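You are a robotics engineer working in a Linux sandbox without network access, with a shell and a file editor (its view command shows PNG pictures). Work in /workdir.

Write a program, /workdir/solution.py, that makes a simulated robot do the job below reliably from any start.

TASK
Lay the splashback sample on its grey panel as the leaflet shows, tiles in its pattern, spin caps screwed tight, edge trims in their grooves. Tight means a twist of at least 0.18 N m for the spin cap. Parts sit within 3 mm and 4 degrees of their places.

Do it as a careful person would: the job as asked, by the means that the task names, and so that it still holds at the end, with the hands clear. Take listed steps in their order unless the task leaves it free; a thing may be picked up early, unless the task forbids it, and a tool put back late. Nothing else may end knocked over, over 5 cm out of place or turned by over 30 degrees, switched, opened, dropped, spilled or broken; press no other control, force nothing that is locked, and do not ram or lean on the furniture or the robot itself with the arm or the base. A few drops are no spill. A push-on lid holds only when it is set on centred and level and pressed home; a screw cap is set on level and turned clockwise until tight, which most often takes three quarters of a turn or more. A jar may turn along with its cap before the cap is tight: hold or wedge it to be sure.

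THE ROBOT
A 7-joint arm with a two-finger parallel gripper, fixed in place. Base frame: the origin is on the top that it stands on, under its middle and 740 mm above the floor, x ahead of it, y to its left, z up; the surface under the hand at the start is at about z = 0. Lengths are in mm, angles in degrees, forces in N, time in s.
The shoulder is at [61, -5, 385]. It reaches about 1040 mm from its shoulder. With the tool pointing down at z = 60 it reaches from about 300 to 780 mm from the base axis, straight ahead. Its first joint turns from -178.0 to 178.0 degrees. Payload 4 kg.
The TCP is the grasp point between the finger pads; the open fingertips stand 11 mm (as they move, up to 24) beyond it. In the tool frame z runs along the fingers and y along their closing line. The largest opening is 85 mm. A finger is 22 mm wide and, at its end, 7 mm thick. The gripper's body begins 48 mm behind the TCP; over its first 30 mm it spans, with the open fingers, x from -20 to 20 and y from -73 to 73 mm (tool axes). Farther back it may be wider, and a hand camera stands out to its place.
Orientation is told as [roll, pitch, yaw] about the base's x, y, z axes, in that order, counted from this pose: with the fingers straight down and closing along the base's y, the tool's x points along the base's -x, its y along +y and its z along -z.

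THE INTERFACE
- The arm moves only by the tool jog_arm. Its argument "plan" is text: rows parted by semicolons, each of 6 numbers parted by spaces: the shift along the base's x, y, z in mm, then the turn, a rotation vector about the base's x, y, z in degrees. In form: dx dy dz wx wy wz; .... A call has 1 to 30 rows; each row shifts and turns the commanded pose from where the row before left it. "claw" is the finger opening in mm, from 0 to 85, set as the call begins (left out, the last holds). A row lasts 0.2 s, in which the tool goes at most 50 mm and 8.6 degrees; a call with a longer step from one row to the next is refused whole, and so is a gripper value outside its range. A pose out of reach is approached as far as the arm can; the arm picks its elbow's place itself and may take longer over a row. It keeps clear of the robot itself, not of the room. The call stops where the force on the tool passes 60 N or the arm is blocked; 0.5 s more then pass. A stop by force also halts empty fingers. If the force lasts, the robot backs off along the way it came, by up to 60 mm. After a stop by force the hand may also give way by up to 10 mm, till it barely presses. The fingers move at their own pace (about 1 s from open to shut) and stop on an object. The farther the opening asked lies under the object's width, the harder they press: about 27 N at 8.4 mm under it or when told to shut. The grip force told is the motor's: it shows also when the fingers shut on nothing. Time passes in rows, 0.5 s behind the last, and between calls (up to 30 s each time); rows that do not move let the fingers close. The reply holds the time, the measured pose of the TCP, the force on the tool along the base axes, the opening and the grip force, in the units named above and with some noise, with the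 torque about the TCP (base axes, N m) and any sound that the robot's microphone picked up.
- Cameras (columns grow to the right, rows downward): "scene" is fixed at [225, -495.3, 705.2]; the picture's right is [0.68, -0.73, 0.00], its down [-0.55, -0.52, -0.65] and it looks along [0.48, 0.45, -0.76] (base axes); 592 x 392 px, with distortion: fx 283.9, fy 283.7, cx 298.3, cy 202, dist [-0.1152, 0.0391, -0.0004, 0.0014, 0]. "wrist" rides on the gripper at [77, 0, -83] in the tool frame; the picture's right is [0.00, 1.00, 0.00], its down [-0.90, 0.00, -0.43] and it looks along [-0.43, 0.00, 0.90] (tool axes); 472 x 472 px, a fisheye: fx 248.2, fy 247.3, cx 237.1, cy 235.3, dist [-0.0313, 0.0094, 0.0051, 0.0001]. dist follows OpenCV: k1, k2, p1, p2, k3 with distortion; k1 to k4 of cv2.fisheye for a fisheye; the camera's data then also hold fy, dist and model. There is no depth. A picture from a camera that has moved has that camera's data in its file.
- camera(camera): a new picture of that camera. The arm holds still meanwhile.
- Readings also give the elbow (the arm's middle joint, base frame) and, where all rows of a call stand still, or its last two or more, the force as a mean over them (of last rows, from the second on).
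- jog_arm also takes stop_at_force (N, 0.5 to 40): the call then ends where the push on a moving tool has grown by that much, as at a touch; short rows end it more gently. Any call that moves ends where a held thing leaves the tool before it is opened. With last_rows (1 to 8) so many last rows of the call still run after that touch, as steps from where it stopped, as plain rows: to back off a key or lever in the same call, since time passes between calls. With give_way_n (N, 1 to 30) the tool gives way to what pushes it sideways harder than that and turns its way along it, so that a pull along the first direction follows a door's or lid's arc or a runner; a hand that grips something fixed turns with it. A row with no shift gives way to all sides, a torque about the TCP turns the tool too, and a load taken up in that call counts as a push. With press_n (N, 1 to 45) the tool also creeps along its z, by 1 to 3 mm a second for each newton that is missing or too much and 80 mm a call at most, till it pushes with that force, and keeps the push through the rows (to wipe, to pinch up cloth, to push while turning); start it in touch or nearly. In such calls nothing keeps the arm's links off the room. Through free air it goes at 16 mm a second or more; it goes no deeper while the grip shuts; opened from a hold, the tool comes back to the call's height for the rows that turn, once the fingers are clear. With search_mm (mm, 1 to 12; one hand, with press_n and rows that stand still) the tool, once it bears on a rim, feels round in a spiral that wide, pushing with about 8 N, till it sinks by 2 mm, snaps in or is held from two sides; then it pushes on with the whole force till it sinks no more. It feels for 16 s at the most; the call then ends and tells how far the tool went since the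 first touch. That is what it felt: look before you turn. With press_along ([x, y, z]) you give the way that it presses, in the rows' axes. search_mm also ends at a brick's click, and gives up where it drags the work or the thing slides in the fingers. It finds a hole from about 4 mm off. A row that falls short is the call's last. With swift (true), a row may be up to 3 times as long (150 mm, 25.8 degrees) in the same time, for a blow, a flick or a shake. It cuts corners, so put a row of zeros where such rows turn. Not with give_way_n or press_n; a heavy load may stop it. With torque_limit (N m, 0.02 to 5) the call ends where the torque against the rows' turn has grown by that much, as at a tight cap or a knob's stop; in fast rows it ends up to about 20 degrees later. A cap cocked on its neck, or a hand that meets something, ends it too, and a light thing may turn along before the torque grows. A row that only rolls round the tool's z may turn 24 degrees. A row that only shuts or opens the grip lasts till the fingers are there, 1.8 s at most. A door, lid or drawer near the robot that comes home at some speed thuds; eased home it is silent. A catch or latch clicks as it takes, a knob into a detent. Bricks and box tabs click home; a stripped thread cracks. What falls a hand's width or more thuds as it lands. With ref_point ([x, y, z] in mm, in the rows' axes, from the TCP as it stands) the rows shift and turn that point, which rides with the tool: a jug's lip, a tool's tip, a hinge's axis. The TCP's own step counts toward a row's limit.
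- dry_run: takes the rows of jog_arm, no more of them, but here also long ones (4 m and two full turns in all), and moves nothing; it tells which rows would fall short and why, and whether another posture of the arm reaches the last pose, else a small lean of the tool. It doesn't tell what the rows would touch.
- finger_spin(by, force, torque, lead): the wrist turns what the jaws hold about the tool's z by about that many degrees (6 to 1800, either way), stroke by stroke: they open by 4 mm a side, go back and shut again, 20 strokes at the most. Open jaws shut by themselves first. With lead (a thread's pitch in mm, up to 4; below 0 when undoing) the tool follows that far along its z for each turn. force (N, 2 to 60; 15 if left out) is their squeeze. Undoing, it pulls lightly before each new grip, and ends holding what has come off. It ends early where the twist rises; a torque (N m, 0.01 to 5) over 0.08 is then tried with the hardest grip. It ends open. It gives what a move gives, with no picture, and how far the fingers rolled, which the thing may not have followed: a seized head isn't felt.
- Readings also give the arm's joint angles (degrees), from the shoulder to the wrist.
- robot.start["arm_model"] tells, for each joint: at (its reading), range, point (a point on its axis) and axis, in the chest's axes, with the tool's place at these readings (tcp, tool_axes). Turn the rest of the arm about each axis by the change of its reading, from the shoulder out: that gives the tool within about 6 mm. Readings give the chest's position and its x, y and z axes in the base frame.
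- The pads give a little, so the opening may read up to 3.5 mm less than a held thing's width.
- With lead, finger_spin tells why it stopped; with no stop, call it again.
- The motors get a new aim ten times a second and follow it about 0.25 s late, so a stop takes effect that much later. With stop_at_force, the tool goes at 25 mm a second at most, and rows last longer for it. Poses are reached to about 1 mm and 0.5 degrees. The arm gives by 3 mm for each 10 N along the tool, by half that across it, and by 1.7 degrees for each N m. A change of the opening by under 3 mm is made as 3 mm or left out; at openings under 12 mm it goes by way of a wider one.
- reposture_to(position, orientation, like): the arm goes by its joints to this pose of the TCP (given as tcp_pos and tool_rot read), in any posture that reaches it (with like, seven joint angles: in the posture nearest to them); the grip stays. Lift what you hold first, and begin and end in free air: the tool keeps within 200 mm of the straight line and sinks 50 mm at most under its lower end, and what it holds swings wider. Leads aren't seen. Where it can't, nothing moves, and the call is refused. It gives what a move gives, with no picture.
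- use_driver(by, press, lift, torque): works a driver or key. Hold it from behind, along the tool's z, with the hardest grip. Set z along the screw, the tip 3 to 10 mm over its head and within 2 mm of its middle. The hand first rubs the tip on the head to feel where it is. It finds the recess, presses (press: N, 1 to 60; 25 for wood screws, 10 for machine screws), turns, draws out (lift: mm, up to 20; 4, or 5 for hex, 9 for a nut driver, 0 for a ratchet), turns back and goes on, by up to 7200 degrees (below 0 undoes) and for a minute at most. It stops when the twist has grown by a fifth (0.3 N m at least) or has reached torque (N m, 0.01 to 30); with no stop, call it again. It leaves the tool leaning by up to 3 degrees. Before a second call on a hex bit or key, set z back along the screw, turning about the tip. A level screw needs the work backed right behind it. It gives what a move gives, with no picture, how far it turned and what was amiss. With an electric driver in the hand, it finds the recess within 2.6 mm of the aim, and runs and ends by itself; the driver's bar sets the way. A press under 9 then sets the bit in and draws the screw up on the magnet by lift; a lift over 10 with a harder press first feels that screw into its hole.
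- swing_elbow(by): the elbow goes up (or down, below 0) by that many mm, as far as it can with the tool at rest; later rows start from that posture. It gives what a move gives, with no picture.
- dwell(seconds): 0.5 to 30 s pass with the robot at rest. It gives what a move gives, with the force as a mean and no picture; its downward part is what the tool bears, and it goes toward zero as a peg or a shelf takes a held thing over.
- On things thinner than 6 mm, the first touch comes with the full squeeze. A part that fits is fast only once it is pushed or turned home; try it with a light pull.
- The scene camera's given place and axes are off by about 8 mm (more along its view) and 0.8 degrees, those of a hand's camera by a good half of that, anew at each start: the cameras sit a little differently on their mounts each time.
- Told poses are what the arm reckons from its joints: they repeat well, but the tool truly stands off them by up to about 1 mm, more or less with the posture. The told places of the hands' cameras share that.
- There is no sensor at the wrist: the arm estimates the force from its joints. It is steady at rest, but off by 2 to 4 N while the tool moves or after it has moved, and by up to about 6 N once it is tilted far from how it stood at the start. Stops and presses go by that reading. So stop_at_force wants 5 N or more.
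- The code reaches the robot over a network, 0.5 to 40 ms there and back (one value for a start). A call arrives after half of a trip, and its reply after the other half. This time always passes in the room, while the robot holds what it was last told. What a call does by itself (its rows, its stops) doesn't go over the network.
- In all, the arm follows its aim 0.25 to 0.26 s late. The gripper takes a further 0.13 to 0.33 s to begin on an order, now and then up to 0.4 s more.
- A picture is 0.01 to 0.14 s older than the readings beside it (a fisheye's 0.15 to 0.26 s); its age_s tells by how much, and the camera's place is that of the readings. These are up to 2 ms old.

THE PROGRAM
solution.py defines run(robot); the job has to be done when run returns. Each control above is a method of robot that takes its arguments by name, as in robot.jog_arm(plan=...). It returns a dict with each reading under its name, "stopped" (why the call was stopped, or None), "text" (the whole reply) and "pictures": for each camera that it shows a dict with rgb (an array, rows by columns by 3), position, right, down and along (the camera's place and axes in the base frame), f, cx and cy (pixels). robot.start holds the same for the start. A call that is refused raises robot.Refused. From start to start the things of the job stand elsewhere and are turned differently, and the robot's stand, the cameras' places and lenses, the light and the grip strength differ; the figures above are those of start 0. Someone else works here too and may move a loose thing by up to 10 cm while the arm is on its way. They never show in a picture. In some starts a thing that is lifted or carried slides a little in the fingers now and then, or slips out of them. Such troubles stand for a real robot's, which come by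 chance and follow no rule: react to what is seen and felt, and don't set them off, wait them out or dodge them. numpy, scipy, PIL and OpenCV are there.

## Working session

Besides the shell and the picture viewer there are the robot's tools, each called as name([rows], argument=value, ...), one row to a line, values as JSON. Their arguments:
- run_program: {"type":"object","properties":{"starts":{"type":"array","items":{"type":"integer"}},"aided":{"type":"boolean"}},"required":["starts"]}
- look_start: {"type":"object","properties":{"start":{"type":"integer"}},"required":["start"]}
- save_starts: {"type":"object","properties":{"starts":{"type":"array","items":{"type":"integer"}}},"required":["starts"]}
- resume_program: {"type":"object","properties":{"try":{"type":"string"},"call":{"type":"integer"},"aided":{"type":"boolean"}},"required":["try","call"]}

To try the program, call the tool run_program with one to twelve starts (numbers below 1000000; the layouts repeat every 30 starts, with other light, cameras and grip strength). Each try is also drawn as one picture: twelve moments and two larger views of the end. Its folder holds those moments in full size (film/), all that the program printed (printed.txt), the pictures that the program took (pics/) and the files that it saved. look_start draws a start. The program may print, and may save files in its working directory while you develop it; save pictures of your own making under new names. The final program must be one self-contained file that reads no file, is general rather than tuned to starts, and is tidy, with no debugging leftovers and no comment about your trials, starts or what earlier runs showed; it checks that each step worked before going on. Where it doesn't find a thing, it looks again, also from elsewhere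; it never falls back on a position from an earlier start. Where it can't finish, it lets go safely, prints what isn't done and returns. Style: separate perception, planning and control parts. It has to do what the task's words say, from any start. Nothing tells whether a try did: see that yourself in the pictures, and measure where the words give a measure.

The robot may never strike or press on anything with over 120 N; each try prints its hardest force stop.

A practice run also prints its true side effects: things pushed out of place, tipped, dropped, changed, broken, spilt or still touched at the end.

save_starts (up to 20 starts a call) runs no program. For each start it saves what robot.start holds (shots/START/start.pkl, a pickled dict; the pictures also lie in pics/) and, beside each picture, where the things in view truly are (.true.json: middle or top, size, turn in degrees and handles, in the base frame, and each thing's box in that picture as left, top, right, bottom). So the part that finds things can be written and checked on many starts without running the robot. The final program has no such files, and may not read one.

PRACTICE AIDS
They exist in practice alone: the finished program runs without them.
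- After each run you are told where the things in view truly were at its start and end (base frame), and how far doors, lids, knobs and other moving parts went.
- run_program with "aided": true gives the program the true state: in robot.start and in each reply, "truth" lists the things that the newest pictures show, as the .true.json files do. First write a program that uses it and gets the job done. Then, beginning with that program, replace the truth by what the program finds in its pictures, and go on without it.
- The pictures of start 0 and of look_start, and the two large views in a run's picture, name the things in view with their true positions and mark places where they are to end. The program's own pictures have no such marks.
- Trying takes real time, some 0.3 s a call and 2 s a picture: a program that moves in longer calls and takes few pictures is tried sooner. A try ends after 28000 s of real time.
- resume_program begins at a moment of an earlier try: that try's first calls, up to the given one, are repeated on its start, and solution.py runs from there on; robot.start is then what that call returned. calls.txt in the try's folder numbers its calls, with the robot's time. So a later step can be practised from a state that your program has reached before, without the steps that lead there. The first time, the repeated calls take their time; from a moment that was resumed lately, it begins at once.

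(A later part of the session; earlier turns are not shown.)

run_program(starts=[213,223,226,228,229,210,219,218,230,231,234,236], aided=true)

```text
start 213: the program ran to its end; ended at 2272 s after 1304 calls; force stops 0; side effects: none; picture: runs/022_start213/film.png
truly, at the start (base frame, mm): cement backer panel middle [368.0, 194.0, 12.0], turned -88.0 degrees; green splashback tile middle [238.0, 667.0, 13.0], turned 134.0 degrees; cream splashback tile middle [262.0, 545.0, 14.0], turned 0.0 degrees; blue splashback tile middle [213.0, 471.0, 14.0], turned -170.0 degrees; cream splashback tile middle [375.0, 545.0, 14.0], turned 0.0 degrees; blue splashback tile middle [375.0, 462.0, 14.0], turned 0.0 degrees; green splashback tile middle [375.0, 628.0, 14.0], turned 0.0 degrees; blue splashback tile middle [488.0, 462.0, 14.0], turned 0.0 degrees; green splashback tile middle [502.0, 666.0, 13.0], turned -90.0 degrees; cream splashback tile middle [488.0, 545.0, 14.0], turned 0.0 degrees; spacer post middle [129.0, 94.0, 22.0], turned 28.0 degrees; spacer post middle [343.0, -93.0, 31.0], turned 125.0 degrees; spacer post middle [431.0, -71.0, 31.0], turned 25.0 degrees; spacer post middle [457.0, -185.0, 31.0], turned -12.0 degrees; short edge trim middle [309.0, -174.0, 23.0], turned -3.0 degrees; short edge trim middle [411.0, -133.0, 23.0], turned -3.0 degrees
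truly, at the end (base frame, mm): cement backer panel middle [368.0, 195.0, 12.0], turned -88.0 degrees; green splashback tile middle [422.0, 198.0, 29.0], turned -88.0 degrees; cream splashback tile middle [365.0, 299.0, 29.0], turned -88.0 degrees; blue splashback tile middle [368.0, 196.0, 29.0], turned 92.0 degrees; cream splashback tile middle [426.0, 93.0, 29.0], turned -88.0 degrees; blue splashback tile middle [419.0, 301.0, 29.0], turned -88.0 degrees; green splashback tile middle [372.0, 92.0, 29.0], turned -88.0 degrees; blue splashback tile middle [318.0, 89.0, 29.0], turned -88.0 degrees; green splashback tile middle [311.0, 298.0, 29.0], turned 92.0 degrees; cream splashback tile middle [315.0, 194.0, 29.0], turned -88.0 degrees; spacer post middle [343.0, 143.0, 40.0], turned 2.0 degrees; spacer post middle [340.0, 246.0, 40.0], turned -178.0 degrees; spacer post middle [393.0, 248.0, 40.0], turned 92.0 degrees; spacer post middle [397.0, 144.0, 40.0], turned 2.0 degrees; short edge trim middle [372.0, 35.0, 32.0], turned -178.0 degrees; short edge trim middle [362.0, 356.0, 32.0], turned 2.0 degrees
The sample is laid.

start 223: the program ran to its end; ended at 2774 s after 1502 calls; force stops 0; side effects: none; picture: runs/022_start223/film.png
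truly, at the start (base frame, mm): cement backer panel middle [354.0, 164.0, 12.0], turned -88.0 degrees; green splashback tile middle [253.0, 652.0, 10.0], turned -34.0 degrees; cream splashback tile middle [185.0, 479.0, 11.0], turned -174.0 degrees; blue splashback tile middle [262.0, 412.0, 14.0], turned 0.0 degrees; cream splashback tile middle [375.0, 495.0, 14.0], turned 0.0 degrees; blue splashback tile middle [375.0, 412.0, 14.0], turned 0.0 degrees; green splashback tile middle [368.0, 609.0, 14.0], turned 62.0 degrees; blue splashback tile middle [488.0, 412.0, 14.0], turned 0.0 degrees; green splashback tile middle [508.0, 619.0, 12.0], turned -4.0 degrees; cream splashback tile middle [488.0, 495.0, 14.0], turned 0.0 degrees; spacer post middle [263.0, -130.0, 31.0], turned 84.0 degrees; spacer post middle [400.0, -153.0, 31.0], turned 77.0 degrees; spacer post middle [269.0, -171.0, 31.0], turned -12.0 degrees; spacer post middle [342.0, -142.0, 31.0], turned 76.0 degrees; short edge trim middle [342.0, -241.0, 23.0], turned -5.0 degrees; short edge trim middle [445.0, -204.0, 23.0], turned -5.0 degrees
truly, at the end (base frame, mm): cement backer panel middle [354.0, 164.0, 12.0], turned -88.0 degrees; green splashback tile middle [407.0, 165.0, 29.0], turned -88.0 degrees; cream splashback tile middle [412.0, 62.0, 29.0], turned 92.0 degrees; blue splashback tile middle [354.0, 163.0, 29.0], turned -88.0 degrees; cream splashback tile middle [350.0, 267.0, 29.0], turned -88.0 degrees; blue splashback tile middle [404.0, 269.0, 29.0], turned -87.0 degrees; green splashback tile middle [358.0, 60.0, 29.0], turned -88.0 degrees; blue splashback tile middle [304.0, 58.0, 29.0], turned -88.0 degrees; green splashback tile middle [296.0, 266.0, 29.0], turned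 92.0 degrees; cream splashback tile middle [300.0, 162.0, 29.0], turned -88.0 degrees; spacer post middle [329.0, 111.0, 40.0], turned -178.0 degrees; spacer post middle [379.0, 216.0, 40.0], turned 92.0 degrees; spacer post middle [325.0, 214.0, 40.0], turned 92.0 degrees; spacer post middle [383.0, 113.0, 40.0], turned 92.0 degrees; short edge trim middle [359.0, 3.0, 32.0], turned -178.0 degrees; short edge trim middle [347.0, 324.0, 32.0], turned 2.0 degrees
near left tile: the hand was stopped
near left tile: the hand was stopped
near left tile: the hand was stopped
near left tile: the tile cannot be taken as planned
near right cap: the cap does not catch on the thread: it is upside down
The sample is laid.

start 226: the program ran to its end; ended at 2350 s after 1324 calls; force stops 0; side effects: none; picture: runs/022_start226/film.png
truly, at the start (base frame, mm): cement backer panel middle [293.0, 118.0, 12.0], turned -50.0 degrees; green splashback tile middle [-82.0, 229.0, 5.0], turned 46.0 degrees; cream splashback tile middle [47.0, 323.0, 14.0], turned 45.0 degrees; blue splashback tile middle [106.0, 264.0, 14.0], turned 45.0 degrees; cream splashback tile middle [127.0, 403.0, 14.0], turned 45.0 degrees; blue splashback tile middle [186.0, 344.0, 14.0], turned 45.0 degrees; green splashback tile middle [34.0, 457.0, 14.0], turned -72.0 degrees; blue splashback tile middle [266.0, 424.0, 14.0], turned 45.0 degrees; green splashback tile middle [135.0, 575.0, 14.0], turned 124.0 degrees; cream splashback tile middle [207.0, 483.0, 14.0], turned 45.0 degrees; spacer post middle [483.0, -127.0, 31.0], turned 12.0 degrees; spacer post middle [546.0, -77.0, 31.0], turned -30.0 degrees; spacer post middle [592.0, 50.0, 31.0], turned 71.0 degrees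; spacer post middle [599.0, -27.0, 31.0], turned 75.0 degrees; short edge trim middle [627.0, -136.0, 23.0], turned 46.0 degrees; short edge trim middle [664.0, -33.0, 23.0], turned 46.0 degrees
truly, at the end (base frame, mm): cement backer panel middle [293.0, 117.0, 12.0], turned -50.0 degrees; green splashback tile middle [185.0, 162.0, 29.0], turned -50.0 degrees; cream splashback tile middle [226.0, 197.0, 29.0], turned -49.0 degrees; blue splashback tile middle [319.0, 4.0, 29.0], turned -50.0 degrees; cream splashback tile middle [402.0, 72.0, 29.0], turned -50.0 degrees; blue splashback tile middle [293.0, 118.0, 29.0], turned 130.0 degrees; green splashback tile middle [360.0, 39.0, 29.0], turned 130.0 degrees; blue splashback tile middle [268.0, 232.0, 29.0], turned -50.0 degrees; green splashback tile middle [335.0, 153.0, 29.0], turned 130.0 degrees; cream splashback tile middle [252.0, 83.0, 29.0], turned -50.0 degrees; spacer post middle [347.0, 95.0, 40.0], turned 40.0 degrees; spacer post middle [240.0, 140.0, 40.0], turned -50.0 degrees; spacer post middle [280.0, 174.0, 40.0], turned -140.0 degrees; spacer post middle [306.0, 61.0, 40.0], turned -50.0 degrees; short edge trim middle [397.0, -6.0, 32.0], turned 40.0 degrees; short edge trim middle [189.0, 239.0, 32.0], turned -140.0 degrees
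far right post: the post is no longer where it was
The sample is laid.

start 228: the program ran to its end; ended at 2095 s after 1194 calls; force stops 0; side effects: none; picture: runs/022_start228/film.png
truly, at the start (base frame, mm): cement backer panel middle [323.0, 155.0, 12.0], turned -43.0 degrees; green splashback tile middle [-70.0, 352.0, 13.0], turned -176.0 degrees; cream splashback tile middle [47.0, 323.0, 14.0], turned 45.0 degrees; blue splashback tile middle [106.0, 264.0, 14.0], turned 45.0 degrees; cream splashback tile middle [127.0, 403.0, 14.0], turned 45.0 degrees; blue splashback tile middle [186.0, 344.0, 14.0], turned 45.0 degrees; green splashback tile middle [69.0, 462.0, 14.0], turned 45.0 degrees; blue splashback tile middle [266.0, 424.0, 14.0], turned 45.0 degrees; green splashback tile middle [148.0, 542.0, 14.0], turned 45.0 degrees; cream splashback tile middle [213.0, 499.0, 14.0], turned 33.0 degrees; spacer post middle [407.0, -73.0, 22.0], turned 129.0 degrees; spacer post middle [702.0, -50.0, 31.0], turned -34.0 degrees; spacer post middle [576.0, -109.0, 31.0], turned -121.0 degrees; spacer post middle [756.0, 8.0, 31.0], turned 140.0 degrees; short edge trim middle [613.0, -126.0, 23.0], turned 44.0 degrees; short edge trim middle [653.0, -23.0, 23.0], turned 44.0 degrees
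truly, at the end (base frame, mm): cement backer panel middle [324.0, 155.0, 12.0], turned -43.0 degrees; green splashback tile middle [211.0, 186.0, 29.0], turned 137.0 degrees; cream splashback tile middle [288.0, 115.0, 29.0], turned -42.0 degrees; blue splashback tile middle [364.0, 45.0, 29.0], turned -43.0 degrees; cream splashback tile middle [247.0, 226.0, 29.0], turned 138.0 degrees; blue splashback tile middle [325.0, 155.0, 29.0], turned -43.0 degrees; green splashback tile middle [401.0, 86.0, 29.0], turned -43.0 degrees; blue splashback tile middle [284.0, 265.0, 29.0], turned -43.0 degrees; green splashback tile middle [361.0, 195.0, 29.0], turned -43.0 degrees; cream splashback tile middle [437.0, 124.0, 29.0], turned -43.0 degrees; spacer post middle [381.0, 140.0, 40.0], turned 137.0 degrees; spacer post middle [267.0, 171.0, 40.0], turned 47.0 degrees; spacer post middle [304.0, 211.0, 40.0], turned -42.0 degrees; spacer post middle [345.0, 100.0, 40.0], turned 138.0 degrees; short edge trim middle [442.0, 46.0, 32.0], turned 47.0 degrees; short edge trim middle [205.0, 263.0, 32.0], turned 47.0 degrees
The sample is laid.

start 229: the program ran to its end; ended at 2237 s after 1258 calls; force stops 0; side effects: none; picture: runs/022_start229/film.png
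truly, at the start (base frame, mm): cement backer panel middle [338.0, 173.0, 12.0], turned -94.0 degrees; green splashback tile middle [224.0, 589.0, 14.0], turned 146.0 degrees; cream splashback tile middle [263.0, 498.0, 14.0], turned 1.0 degrees; blue splashback tile middle [208.0, 407.0, 14.0], turned -8.0 degrees; cream splashback tile middle [376.0, 501.0, 14.0], turned 1.0 degrees; blue splashback tile middle [377.0, 418.0, 14.0], turned 1.0 degrees; green splashback tile middle [343.0, 621.0, 13.0], turned -98.0 degrees; blue splashback tile middle [490.0, 420.0, 14.0], turned 1.0 degrees; green splashback tile middle [500.0, 621.0, 14.0], turned -113.0 degrees; cream splashback tile middle [489.0, 503.0, 14.0], turned 1.0 degrees; spacer post middle [228.0, -150.0, 31.0], turned -112.0 degrees; spacer post middle [549.0, -173.0, 31.0], turned 174.0 degrees; spacer post middle [238.0, -195.0, 31.0], turned -83.0 degrees; spacer post middle [392.0, -90.0, 31.0], turned -103.0 degrees; short edge trim middle [304.0, -126.0, 21.0], turned 90.0 degrees; short edge trim middle [480.0, -245.0, 21.0], turned -8.0 degrees
truly, at the end (base frame, mm): cement backer panel middle [339.0, 174.0, 12.0], turned -94.0 degrees; green splashback tile middle [331.0, 70.0, 29.0], turned 86.0 degrees; cream splashback tile middle [384.0, 66.0, 29.0], turned -95.0 degrees; blue splashback tile middle [401.0, 272.0, 29.0], turned -94.0 degrees; cream splashback tile middle [347.0, 278.0, 29.0], turned -95.0 degrees; blue splashback tile middle [339.0, 173.0, 29.0], turned -94.0 degrees; green splashback tile middle [393.0, 169.0, 29.0], turned -95.0 degrees; blue splashback tile middle [277.0, 74.0, 29.0], turned -95.0 degrees; green splashback tile middle [294.0, 282.0, 29.0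], turned -94.0 degrees; cream splashback tile middle [285.0, 178.0, 29.0], turned -94.0 degrees; spacer post middle [308.0, 124.0, 40.0], turned -94.0 degrees; spacer post middle [362.0, 120.0, 40.0], turned 176.0 degrees; spacer post middle [316.0, 228.0, 40.0], turned -4.0 degrees; spacer post middle [369.0, 223.0, 40.0], turned -94.0 degrees; short edge trim middle [325.0, 14.0, 32.0], turned 175.0 degrees; short edge trim middle [350.0, 334.0, 32.0], turned -4.0 degrees
The sample is laid.

start 210: the program ran to its end; ended at 2610 s after 1431 calls; force stops 0; side effects: none; picture: runs/022_start210/film.png
truly, at the start (base frame, mm): cement backer panel middle [261.0, 118.0, 12.0], turned -80.0 degrees; green splashback tile middle [73.0, 483.0, 5.0], turned 75.0 degrees; cream splashback tile middle [212.0, 445.0, 14.0], turned 0.0 degrees; blue splashback tile middle [212.0, 362.0, 14.0], turned 0.0 degrees; cream splashback tile middle [325.0, 445.0, 14.0], turned 0.0 degrees; blue splashback tile middle [325.0, 362.0, 14.0], turned 0.0 degrees; green splashback tile middle [325.0, 528.0, 14.0], turned 0.0 degrees; blue splashback tile middle [438.0, 362.0, 14.0], turned 0.0 degrees; green splashback tile middle [471.0, 527.0, 14.0], turned 14.0 degrees; cream splashback tile middle [438.0, 445.0, 14.0], turned 0.0 degrees; spacer post middle [209.0, -146.0, 31.0], turned -27.0 degrees; spacer post middle [423.0, -279.0, 31.0], turned -51.0 degrees; spacer post middle [313.0, -143.0, 31.0], turned -145.0 degrees; spacer post middle [509.0, -226.0, 27.0], turned 49.0 degrees; short edge trim middle [280.0, -287.0, 23.0], turned 0.0 degrees; short edge trim middle [423.0, -165.0, 22.0], turned 89.0 degrees
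truly, at the end (base frame, mm): cement backer panel middle [261.0, 118.0, 12.0], turned -80.0 degrees; green splashback tile middle [278.0, 16.0, 29.0], turned 99.0 degrees; cream splashback tile middle [244.0, 220.0, 29.0], turned -81.0 degrees; blue splashback tile middle [297.0, 230.0, 29.0], turned -80.0 degrees; cream splashback tile middle [332.0, 24.0, 29.0], turned -80.0 degrees; blue splashback tile middle [261.0, 118.0, 29.0], turned -80.0 degrees; green splashback tile middle [314.0, 127.0, 29.0], turned -81.0 degrees; blue splashback tile middle [224.0, 7.0, 29.0], turned -80.0 degrees; green splashback tile middle [191.0, 212.0, 29.0], turned -80.0 degrees; cream splashback tile middle [208.0, 110.0, 29.0], turned -80.0 degrees; spacer post middle [244.0, 63.0, 40.0], turned 9.0 degrees; spacer post middle [279.0, 174.0, 40.0], turned 100.0 degrees; spacer post middle [296.0, 72.0, 40.0], turned -80.0 degrees; spacer post middle [226.0, 165.0, 40.0], turned -170.0 degrees; short edge trim middle [287.0, -40.0, 32.0], turned 10.0 degrees; short edge trim middle [234.0, 276.0, 32.0], turned -171.0 degrees
The sample is laid.

start 219: the program ran to its end; ended at 2993 s after 1548 calls; force stops 0; side effects: none; picture: runs/022_start219/film.png
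truly, at the start (base frame, mm): cement backer panel middle [376.0, 40.0, 12.0], turned -34.0 degrees; cream splashback tile middle [118.0, 252.0, 14.0], turned 45.0 degrees; blue splashback tile middle [177.0, 194.0, 14.0], turned 45.0 degrees; cream splashback tile middle [198.0, 332.0, 14.0], turned 45.0 degrees; blue splashback tile middle [257.0, 274.0, 14.0], turned 45.0 degrees; green splashback tile middle [99.0, 380.0, 14.0], turned -165.0 degrees; blue splashback tile middle [337.0, 354.0, 14.0], turned 45.0 degrees; green splashback tile middle [201.0, 486.0, 14.0], turned -49.0 degrees; cream splashback tile middle [278.0, 412.0, 14.0], turned 45.0 degrees; spacer post middle [540.0, -170.0, 31.0], turned 12.0 degrees; spacer post middle [671.0, -87.0, 31.0], turned -126.0 degrees; spacer post middle [620.0, -187.0, 31.0], turned 35.0 degrees; spacer post middle [735.0, 61.0, 25.0], turned -122.0 degrees; short edge trim middle [666.0, -206.0, 23.0], turned 45.0 degrees; short edge trim middle [704.0, -103.0, 23.0], turned 45.0 degrees; long edge trim middle [821.0, -195.0, 12.0], turned 57.0 degrees
truly, at the end (base frame, mm): cement backer panel middle [376.0, 40.0, 12.0], turned -34.0 degrees; green splashback tile middle [261.0, 54.0, 29.0], turned -34.0 degrees; cream splashback tile middle [346.0, -5.0, 29.0], turned -33.0 degrees; blue splashback tile middle [432.0, -62.0, 29.0], turned -34.0 degrees; cream splashback tile middle [290.0, 98.0, 29.0], turned -34.0 degrees; blue splashback tile middle [376.0, 40.0, 29.0], turned -34.0 degrees; green splashback tile middle [406.0, 85.0, 29.0], turned 146.0 degrees; blue splashback tile middle [320.0, 142.0, 29.0], turned 146.0 degrees; green splashback tile middle [462.0, -17.0, 29.0], turned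 -33.0 degrees; cream splashback tile middle [491.0, 27.0, 29.0], turned -34.0 degrees; spacer post middle [434.0, 34.0, 40.0], turned 56.0 degrees; spacer post middle [348.0, 91.0, 40.0], turned -124.0 degrees; spacer post middle [318.0, 47.0, 40.0], turned 146.0 degrees; spacer post middle [404.0, -10.0, 40.0], turned -124.0 degrees; short edge trim middle [509.0, -49.0, 32.0], turned 56.0 degrees; short edge trim middle [243.0, 129.0, 32.0], turned -124.0 degrees
long trim: there is no clear way
The sample is laid.

start 218: the program ran to its end; ended at 2670 s after 1505 calls; force stops 0; side effects: none; picture: runs/022_start218/film.png
truly, at the start (base frame, mm): cement backer panel middle [301.0, -55.0, 12.0], turned -132.0 degrees; green splashback tile middle [548.0, 309.0, 14.0], turned -13.0 degrees; cream splashback tile middle [386.0, 263.0, 5.0], turned 18.0 degrees; blue splashback tile middle [441.0, 141.0, 14.0], turned -45.0 degrees; cream splashback tile middle [547.0, 161.0, 14.0], turned -51.0 degrees; blue splashback tile middle [521.0, 62.0, 14.0], turned -45.0 degrees; green splashback tile middle [629.0, 215.0, 14.0], turned 156.0 degrees; blue splashback tile middle [601.0, -18.0, 14.0], turned -45.0 degrees; green splashback tile middle [718.0, 99.0, 14.0], turned -45.0 degrees; cream splashback tile middle [660.0, 40.0, 14.0], turned -45.0 degrees; spacer post middle [125.0, -162.0, 10.0], turned -67.0 degrees; spacer post middle [158.0, -360.0, 31.0], turned -8.0 degrees; spacer post middle [239.0, -426.0, 31.0], turned 128.0 degrees; spacer post middle [217.0, -312.0, 31.0], turned 113.0 degrees; short edge trim middle [33.0, -359.0, 23.0], turned -45.0 degrees; short edge trim middle [137.0, -397.0, 23.0], turned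 -45.0 degrees
truly, at the end (base frame, mm): cement backer panel middle [302.0, -55.0, 12.0], turned -132.0 degrees; green splashback tile middle [330.0, 59.0, 29.0], turned 49.0 degrees; cream splashback tile middle [273.0, -168.0, 29.0], turned 48.0 degrees; blue splashback tile middle [303.0, -55.0, 29.0], turned -131.0 degrees; cream splashback tile middle [371.0, 23.0, 29.0], turned -132.0 degrees; blue splashback tile middle [411.0, -13.0, 29.0], turned -131.0 degrees; green splashback tile middle [234.0, -133.0, 29.0], turned 48.0 degrees; blue splashback tile middle [192.0, -96.0, 29.0], turned -130.0 degrees; green splashback tile middle [343.0, -91.0, 29.0], turned -131.0 degrees; cream splashback tile middle [262.0, -19.0, 29.0], turned -131.0 degrees; spacer post middle [248.0, -76.0, 40.0], turned -42.0 degrees; spacer post middle [357.0, -34.0, 40.0], turned 48.0 degrees; spacer post middle [316.0, 2.0, 40.0], turned -131.0 degrees; spacer post middle [288.0, -112.0, 40.0], turned -132.0 degrees; short edge trim middle [408.0, 66.0, 32.0], turned 138.0 degrees; short edge trim middle [195.0, -175.0, 32.0], turned -42.0 degrees
far right post: the post cannot be taken as planned
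far right tile: the tile is no longer where it was
The sample is laid.

start 230: the program ran to its end; ended at 2475 s after 1406 calls; force stops 0; side effects: none; picture: runs/022_start230/film.png
truly, at the start (base frame, mm): cement backer panel middle [335.0, 165.0, 12.0], turned -90.0 degrees; green splashback tile middle [213.0, 577.0, 14.0], turned 10.0 degrees; cream splashback tile middle [271.0, 509.0, 14.0], turned 5.0 degrees; blue splashback tile middle [227.0, 420.0, 14.0], turned 5.0 degrees; cream splashback tile middle [384.0, 518.0, 14.0], turned 5.0 degrees; blue splashback tile middle [391.0, 435.0, 14.0], turned 5.0 degrees; green splashback tile middle [377.0, 601.0, 14.0], turned 5.0 degrees; blue splashback tile middle [503.0, 445.0, 14.0], turned 5.0 degrees; green splashback tile middle [490.0, 610.0, 14.0], turned 5.0 degrees; cream splashback tile middle [496.0, 527.0, 14.0], turned 5.0 degrees; spacer post middle [165.0, -74.0, 10.0], turned 105.0 degrees; spacer post middle [305.0, -132.0, 31.0], turned -171.0 degrees; spacer post middle [384.0, -129.0, 31.0], turned -72.0 degrees; spacer post middle [402.0, -65.0, 31.0], turned 117.0 degrees; short edge trim middle [252.0, -187.0, 15.0], turned -7.0 degrees; short edge trim middle [425.0, -171.0, 23.0], turned 0.0 degrees
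truly, at the end (base frame, mm): cement backer panel middle [335.0, 165.0, 12.0], turned -90.0 degrees; green splashback tile middle [336.0, 61.0, 29.0], turned -90.0 degrees; cream splashback tile middle [335.0, 268.0, 29.0], turned -90.0 degrees; blue splashback tile middle [335.0, 165.0, 29.0], turned -90.0 degrees; cream splashback tile middle [389.0, 62.0, 29.0], turned -90.0 degrees; blue splashback tile middle [389.0, 269.0, 29.0], turned -90.0 degrees; green splashback tile middle [389.0, 165.0, 29.0], turned -90.0 degrees; blue splashback tile middle [282.0, 61.0, 29.0], turned -90.0 degrees; green splashback tile middle [281.0, 269.0, 29.0], turned -90.0 degrees; cream splashback tile middle [282.0, 165.0, 29.0], turned -90.0 degrees; spacer post middle [308.0, 113.0, 40.0], turned 90.0 degrees; spacer post middle [308.0, 217.0, 40.0], turned -90.0 degrees; spacer post middle [362.0, 217.0, 40.0], turned 0.0 degrees; spacer post middle [362.0, 113.0, 40.0], turned 180.0 degrees; short edge trim middle [334.0, 5.0, 32.0], turned 0.0 degrees; short edge trim middle [334.0, 326.0, 32.0], turned 0.0 degrees
The sample is laid.

start 231: the program ran to its end; ended at 2696 s after 1481 calls; force stops 0; side effects: none; picture: runs/022_start231/film.png
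truly, at the start (base frame, mm): cement backer panel middle [308.0, 176.0, 12.0], turned -85.0 degrees; green splashback tile middle [262.0, 578.0, 14.0], turned 0.0 degrees; cream splashback tile middle [262.0, 495.0, 14.0], turned 0.0 degrees; blue splashback tile middle [262.0, 412.0, 14.0], turned 0.0 degrees; cream splashback tile middle [375.0, 495.0, 14.0], turned 0.0 degrees; blue splashback tile middle [375.0, 412.0, 14.0], turned 0.0 degrees; green splashback tile middle [390.0, 617.0, 13.0], turned 141.0 degrees; blue splashback tile middle [488.0, 412.0, 14.0], turned 0.0 degrees; green splashback tile middle [554.0, 595.0, 11.0], turned -83.0 degrees; cream splashback tile middle [488.0, 495.0, 14.0], turned 0.0 degrees; spacer post middle [250.0, -76.0, 31.0], turned 46.0 degrees; spacer post middle [384.0, -98.0, 31.0], turned 10.0 degrees; spacer post middle [376.0, -17.0, 10.0], turned -53.0 degrees; spacer post middle [586.0, -104.0, 10.0], turned 34.0 degrees; short edge trim middle [443.0, -236.0, 15.0], turned 4.0 degrees; short edge trim middle [425.0, -171.0, 23.0], turned 0.0 degrees
truly, at the end (base frame, mm): cement backer panel middle [308.0, 176.0, 12.0], turned -85.0 degrees; green splashback tile middle [316.0, 73.0, 29.0], turned -86.0 degrees; cream splashback tile middle [299.0, 279.0, 29.0], turned -85.0 degrees; blue splashback tile middle [308.0, 176.0, 29.0], turned -85.0 degrees; cream splashback tile middle [368.0, 77.0, 29.0], turned -87.0 degrees; blue splashback tile middle [352.0, 283.0, 29.0], turned -85.0 degrees; green splashback tile middle [362.0, 180.0, 29.0], turned -85.0 degrees; blue splashback tile middle [263.0, 69.0, 29.0], turned -85.0 degrees; green splashback tile middle [245.0, 274.0, 29.0], turned -85.0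 degrees; cream splashback tile middle [254.0, 172.0, 29.0], turned 95.0 degrees; spacer post middle [339.0, 127.0, 40.0], turned 95.0 degrees; spacer post middle [330.0, 230.0, 40.0], turned 94.0 degrees; spacer post middle [286.0, 122.0, 40.0], turned -175.0 degrees; spacer post middle [277.0, 225.0, 40.0], turned 5.0 degrees; short edge trim middle [321.0, 16.0, 32.0], turned 5.0 degrees; short edge trim middle [293.0, 335.0, 32.0], turned 5.0 degrees
near left post: the part slipped out of the fingers
near left tile: the hand was stopped
near left tile: the hand was stopped
near left tile: the hand was stopped
The sample is laid.

start 234: the program ran to its end; ended at 3375 s after 1826 calls; force stops 0; side effects: none; picture: runs/022_start234/film.png
truly, at the start (base frame, mm): cement backer panel middle [383.0, 64.0, 12.0], turned -49.0 degrees; green splashback tile middle [17.0, 255.0, 12.0], turned -140.0 degrees; cream splashback tile middle [-8.0, 361.0, 5.0], turned -141.0 degrees; blue splashback tile middle [177.0, 194.0, 14.0], turned 45.0 degrees; cream splashback tile middle [183.0, 333.0, 14.0], turned -129.0 degrees; blue splashback tile middle [257.0, 274.0, 14.0], turned 45.0 degrees; green splashback tile middle [139.0, 391.0, 14.0], turned 45.0 degrees; blue splashback tile middle [337.0, 353.0, 14.0], turned 45.0 degrees; green splashback tile middle [245.0, 516.0, 14.0], turned 47.0 degrees; cream splashback tile middle [278.0, 412.0, 14.0], turned 45.0 degrees; spacer post middle [572.0, -193.0, 31.0], turned -51.0 degrees; spacer post middle [634.0, -142.0, 31.0], turned -51.0 degrees; spacer post middle [635.0, -207.0, 31.0], turned 80.0 degrees; spacer post middle [724.0, -36.0, 31.0], turned 173.0 degrees; short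 edge trim middle [741.0, -140.0, 15.0], turned 39.0 degrees; short edge trim middle [733.0, -120.0, 23.0], turned 39.0 degrees
truly, at the end (base frame, mm): cement backer panel middle [383.0, 64.0, 12.0], turned -49.0 degrees; green splashback tile middle [274.0, 107.0, 29.0], turned -49.0 degrees; cream splashback tile middle [342.0, 29.0, 29.0], turned 131.0 degrees; blue splashback tile middle [409.0, -49.0, 29.0], turned -49.0 degrees; cream splashback tile middle [491.0, 22.0, 29.0], turned 130.0 degrees; blue splashback tile middle [356.0, 178.0, 29.0], turned -49.0 degrees; green splashback tile middle [424.0, 100.0, 29.0], turned -50.0 degrees; blue splashback tile middle [382.0, 64.0, 29.0], turned -49.0 degrees; green splashback tile middle [450.0, -13.0, 29.0], turned -49.0 degrees; cream splashback tile middle [314.0, 142.0, 29.0], turned -49.0 degrees; spacer post middle [437.0, 43.0, 40.0], turned -50.0 degrees; spacer post middle [328.0, 86.0, 40.0], turned 42.0 degrees; spacer post middle [369.0, 121.0, 40.0], turned 130.0 degrees; spacer post middle [396.0, 8.0, 40.0], turned 131.0 degrees; short edge trim middle [487.0, -58.0, 32.0], turned -139.0 degrees; short edge trim middle [277.0, 185.0, 32.0], turned 41.0 degrees
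middle right tile: the part slipped out of the fingers
far centre tile: the part slipped out of the fingers
near left cap: the cap does not catch on the thread: it is upside down
near left cap: the cap cannot be put down as it is held
near right cap: the cap cannot be put down as it is held
near right cap: the cap cannot be put down as it is held
right trim: there is no clear way
right trim: there is no clear way
right trim: there is no clear way
The sample is laid.

start 236: the program ran to its end; ended at 3118 s after 1666 calls; force stops 0; side effects: none; picture: runs/022_start236/film.png
truly, at the start (base frame, mm): cement backer panel middle [360.0, 43.0, 12.0], turned -43.0 degrees; green splashback tile middle [28.0, 298.0, 14.0], turned 120.0 degrees; cream splashback tile middle [118.0, 252.0, 14.0], turned 45.0 degrees; blue splashback tile middle [177.0, 194.0, 14.0], turned 45.0 degrees; cream splashback tile middle [198.0, 332.0, 14.0], turned 45.0 degrees; blue splashback tile middle [262.0, 291.0, 14.0], turned -119.0 degrees; green splashback tile middle [93.0, 392.0, 14.0], turned -96.0 degrees; blue splashback tile middle [373.0, 398.0, 14.0], turned 52.0 degrees; green splashback tile middle [173.0, 474.0, 14.0], turned -32.0 degrees; cream splashback tile middle [278.0, 412.0, 14.0], turned 45.0 degrees; spacer post middle [564.0, -198.0, 31.0], turned -49.0 degrees; spacer post middle [600.0, -5.0, 10.0], turned 51.0 degrees; spacer post middle [762.0, 8.0, 31.0], turned 58.0 degrees; spacer post middle [823.0, -98.0, 31.0], turned -18.0 degrees; short edge trim middle [677.0, -223.0, 23.0], turned 41.0 degrees; short edge trim middle [723.0, -123.0, 23.0], turned 41.0 degrees
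truly, at the end (base frame, mm): cement backer panel middle [361.0, 42.0, 12.0], turned -43.0 degrees; green splashback tile middle [249.0, 74.0, 29.0], turned -43.0 degrees; cream splashback tile middle [324.0, 3.0, 29.0], turned -43.0 degrees; blue splashback tile middle [322.0, 151.0, 29.0], turned -43.0 degrees; cream splashback tile middle [285.0, 113.0, 29.0], turned -43.0 degrees; blue splashback tile middle [361.0, 42.0, 29.0], turned -43.0 degrees; green splashback tile middle [397.0, 81.0, 29.0], turned 137.0 degrees; blue splashback tile middle [399.0, -68.0, 29.0], turned 136.0 degrees; green splashback tile middle [437.0, -29.0, 29.0], turned -43.0 degrees; cream splashback tile middle [474.0, 10.0, 29.0], turned -43.0 degrees; spacer post middle [341.0, 96.0, 40.0], turned -43.0 degrees; spacer post middle [380.0, -13.0, 40.0], turned 137.0 degrees; spacer post middle [417.0, 26.0, 40.0], turned 47.0 degrees; spacer post middle [305.0, 58.0, 40.0], turned 137.0 degrees; short edge trim middle [243.0, 151.0, 32.0], turned -133.0 degrees; short edge trim middle [478.0, -69.0, 32.0], turned 47.0 degrees
near right post: the part slipped out of the fingers
near right tile: the hand was stopped
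near right tile: the tile cannot be put down as it is held
near left cap: the cap cannot be put down as it is held
right trim: there is no clear way
The sample is laid.
```

```bash
cd /workdir; ls runs/022_start234 runs/022_start234/film; for s in 213 223 226 228 229 210 219 218 230 231 234 236; do echo $s $(grep -c "DOUBT" runs/022_start$s/trace.txt) $(grep -c "Traceback" runs/022_start$s/trace.txt) $(grep -h "DOUBT\|^# OUT" runs/022_start$s/trace.txt | cut -c1-80 | tr '\n' ';'); done; for s in 223 231; do echo == $s; grep -n -B7 "TROUBLE the hand was stopped" runs/022_start$s/trace.txt | cut -c1-260 | head -30; done
```

```text
runs/022_start234:
calls.txt
film
film.png
log.pkl
pics
printed.txt
solution.py
trace.txt

runs/022_start234/film:
00_0s.png
01_56s.png
02_182s.png
03_285s.png
04_444s.png
05_844s.png
06_1052s.png
07_1445s.png
08_1792s.png
09_2206s.png
10_3042s.png
11_3375s.png
213 0 0
223 0 0
226 0 0
228 0 0
229 0 0
210 0 0
219 0 0
218 0 0
230 1 0 # DOUBT middle right tile [-4.18 0.67 0. 0. 0. 0.4 ];
231 0 0
234 0 0
236 0 0
== 223
576-   541 jog_ 913.5 [507.1, 621.3, 50.9] [-14.8, 0.1, 176.5] F [1.0, 2.0, -2.1] M -0.13 g 0.0 16.0    
577-   542 jog_ 915.1 [507.6, 621.7, 51.1] [-15.3, -0.1, 176.3] F [1.7, 0.9, -1.9] M 0.12 g 0.0 16.3    
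578-   543 jog_ 916.6 [507.3, 622.2, 51.3] [-14.8, -0.3, 176.7] F [1.6, 1.1, -1.6] M 0.07 g 0.0 16.0    
579-   544 jog_ 918.2 [507.6, 620.8, 50.9] [-15.1, 0.3, 176.7] F [0.3, 0.8, -1.2] M -0.04 g 0.0 16.8    
580-   545 jog_ 920.7 [508.3, 621.5, 39.9] [-15.3, 0.5, 176.7] F [0.6, 2.0, 2.3] M 0.02 g 0.0 16.8  {'stop_at_force': 6.0}  
581-   546 jog_ 923.4 [500.4, 643.6, 34.5] [-15.3, 0.8, 176.5] F [2.5, -1.1, 6.8] M 0.24 g 0.0 16.3  {'press_n': 10.0, 'press_along': [0, 0, -1]}  
582-   547 jog_ 925.7 [496.0, 629.2, 89.1] [-15.1, 0.2, 176.4] F [1.1, -0.2, -1.8] M -0.17 g 0.0 15.8   it fell short 
583:# TROUBLE the hand was stopped
--
601-   566 jog_ 958.3 [507.5, 626.6, 51.9] [-0.3, 15.0, -90.1] F [1.1, 0.4, -0.2] M 0.12 g 0.0 15.9    
602-   567 jog_ 960.0 [506.9, 626.7, 52.7] [0.3, 15.0, -90.3] F [2.1, -0.5, -0.3] M 0.23 g 0.0 15.5    
603-   568 jog_ 961.6 [507.6, 627.0, 52.3] [-0.2, 15.2, -90.0] F [0.3, 0.3, -1.1] M 0.05 g 0.0 15.6    
604-   569 jog_ 963.1 [507.4, 626.6, 52.7] [0.3, 14.9, -90.2] F [2.1, 1.3, -0.3] M 0.09 g 0.0 15.4    
605-   570 jog_ 965.6 [508.1, 627.3, 41.8] [0.3, 15.0, -90.2] F [0.2, -0.7, 3.7] M 0.03 g 0.0 10.2  {'stop_at_force': 6.0}  
606-   571 jog_ 968.3 [509.5, 653.7, 35.2] [0.6, 15.2, -90.2] F [1.9, -0.1, 3.6] M 0.08 g 0.0 15.6  {'press_n': 10.0, 'press_along': [0, 0, -1]}  
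607-   572 jog_ 970.6 [507.0, 652.1, 90.3] [0.3, 14.7, -90.3] F [1.1, 0.9, -1.8] M -0.25 g 0.0 15.8   it fell short 
608:# TROUBLE the hand was stopped
--
627-   592 jog_ 1013.9 [507.2, 627.3, 51.5] [0.3, -15.2, 90.0] F [0.9, 0.8, 0.2] M 0.05 g 0.0 14.4    
628-   593 jog_ 1015.4 [506.9, 628.0, 51.4] [-0.2, -15.0, 90.2] F [0.4, -0.5, 0.3] M 0.24 g 0.0 14.5    
629-   594 jog_ 1016.9 [507.5, 628.3, 51.5] [0.0, -14.6, 90.2] F [0.7, 0.0, -1.7] M -0.01 g 0.0 13.7    
630-   595 jog_ 1019.7 [507.7, 628.3, 41.6] [0.0, -14.7, 90.2] F [1.9, 0.2, 0.0] M 0.02 g 0.0 10.7  {'stop_at_force': 6.0} stopped in row 10: the force on the tool changed by as much as was asked; the commanded pose now lies on the row's line, as far along as 
631-   596 jog_ 1020.8 [508.1, 628.6, 41.5] [-0.3, -15.3, 89.7] F [0.7, -1.0, 3.3] M -0.05 g 0.0 10.4  {'stop_at_force': 6.0}  
632-   597 jog_ 1023.5 [527.7, 642.6, 39.3] [-0.2, -15.4, 89.8] F [-3.9, -1.7, 9.5] M 0.17 g 0.0 10.2  {'press_n': 10.0, 'press_along': [0, 0, -1]}  
633-   598 jog_ 1025.9 [529.4, 640.4, 91.2] [0.0, -15.0, 89.7] F [1.3, -0.4, -1.4] M -0.28 g 0.0 14.2   it fell short 
634:# TROUBLE the hand was stopped
== 231
701-   648 jog_ 1030.3 [555.5, 595.7, 52.6] [14.9, -0.2, -82.8] F [0.3, -1.1, 0.2] M 0.03 g 0.0 19.1    
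702-   649 jog_ 1031.8 [554.5, 596.5, 53.0] [15.3, 0.2, -83.3] F [-1.2, -0.9, 0.7] M -0.09 g 0.0 18.7    
703-   650 jog_ 1033.3 [555.1, 595.7, 51.9] [14.8, 0.1, -83.0] F [-1.4, -0.7, -0.3] M 0.05 g 0.0 18.2    
704-   651 jog_ 1035.0 [555.4, 596.7, 53.1] [14.9, -0.2, -82.9] F [-0.7, -0.5, -0.3] M 0.19 g 0.0 18.2    
705-   652 jog_ 1037.5 [555.5, 596.5, 39.8] [14.9, -0.2, -82.9] F [-1.5, -0.7, 1.2] M 0.06 g 0.0 18.3  {'stop_at_force': 6.0}  
706-   653 jog_ 1040.2 [577.8, 590.8, 34.1] [15.2, 0.3, -82.7] F [-3.7, 1.2, 8.2] M 0.01 g 0.0 18.2  {'press_n': 10.0, 'press_along': [0, 0, -1]} it fell short 
707-   654 jog_ 1042.5 [564.8, 585.1, 88.2] [15.2, -0.2, -83.2] F [-0.3, -2.4, -0.3] M -0.04 g 0.0 18.5   it fell short 
708:# TROUBLE the hand was stopped
--
726-   673 jog_ 1075.6 [559.0, 595.5, 54.3] [-15.5, 14.4, -177.9] F [-1.2, -1.7, -1.3] M -0.14 g 0.0 19.2    
727-   674 jog_ 1077.3 [560.1, 595.5, 55.0] [-15.6, 14.5, -177.6] F [-1.0, -1.7, -0.7] M 0.0 g 0.0 19.7    
728-   675 jog_ 1078.8 [558.9, 595.7, 54.7] [-15.5, 14.4, -178.1] F [-1.1, -0.6, -1.1] M -0.04 g 0.0 19.5    
729-   676 jog_ 1080.3 [559.8, 595.5, 55.1] [-15.5, 14.4, -177.5] F [-0.7, 0.2, -1.4] M 0.05 g 0.0 19.5    
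730-   677 jog_ 1082.8 [560.3, 596.2, 42.2] [-15.6, 14.5, -177.5] F [-0.7, -0.5, 0.6] M 0.04 g 0.0 19.4  {'stop_at_force': 6.0}  
731-   678 jog_ 1085.5 [586.4, 601.4, 35.0] [-15.8, 14.7, -177.8] F [-0.7, 0.5, 4.2] M -0.2 g 0.0 19.5  {'press_n': 10.0, 'press_along': [0, 0, -1]} it fell short 
732-   679 jog_ 1087.8 [586.3, 584.4, 90.0] [-15.3, 14.7, -177.7] F [-1.9, 0.1, -1.5] M -0.25 g 0.0 20.0   it fell short 
733:# TROUBLE the hand was stopped
--
748-   695 jog_ 1111.9 [472.7, 551.3, 68.6] [-0.1, -0.1, 150.1] F [-0.2, 0.2, -0.3] M 0.04 g 0.0 18.3  {'claw': 0.0}   
749-   696 repo 1114.9 [555.0, 582.3, 101.8] [-15.0, -0.1, -176.8] F [0.1, -1.1, -1.4] M -0.16 g 0.0 18.4 [45, 76, -2, 31, -11, 64, -38]   
750-   697 jog_ 1116.0 [554.4, 592.0, 67.1] [-15.1, 0.0, -176.4] F [0.0, -0.1, 0.2] M 0.04 g 0.0 18.7    
751-   698 jog_ 1117.7 [554.4, 595.2, 52.1] [-14.9, -0.2, -176.4] F [-1.1, -0.2, -1.1] M -0.06 g 0.0 18.5    
752-   699 jog_ 1120.2 [555.3, 596.2, 42.8] [-15.1, -0.1, -176.4] F [-2.1, -1.2, 4.1] M -0.16 g 0.0 18.4  {'stop_at_force': 6.0}  
753-   700 jog_ 1124.2 [517.2, 572.5, 43.0] [-15.7, 0.4, -176.5] F [1.2, 2.0, 10.2] M 0.09 g 0.0 18.4  {'press_n': 10.0, 'press_along': [0, 0, -1]} it fell short 
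754-   701 jog_ 1126.5 [513.4, 554.8, 93.0] [-15.2, -0.1, -176.5] F [-0.3, -0.4, 0.0] M -0.22 g 0.0 18.9   it fell short 
755:# TROUBLE the hand was stopped
```

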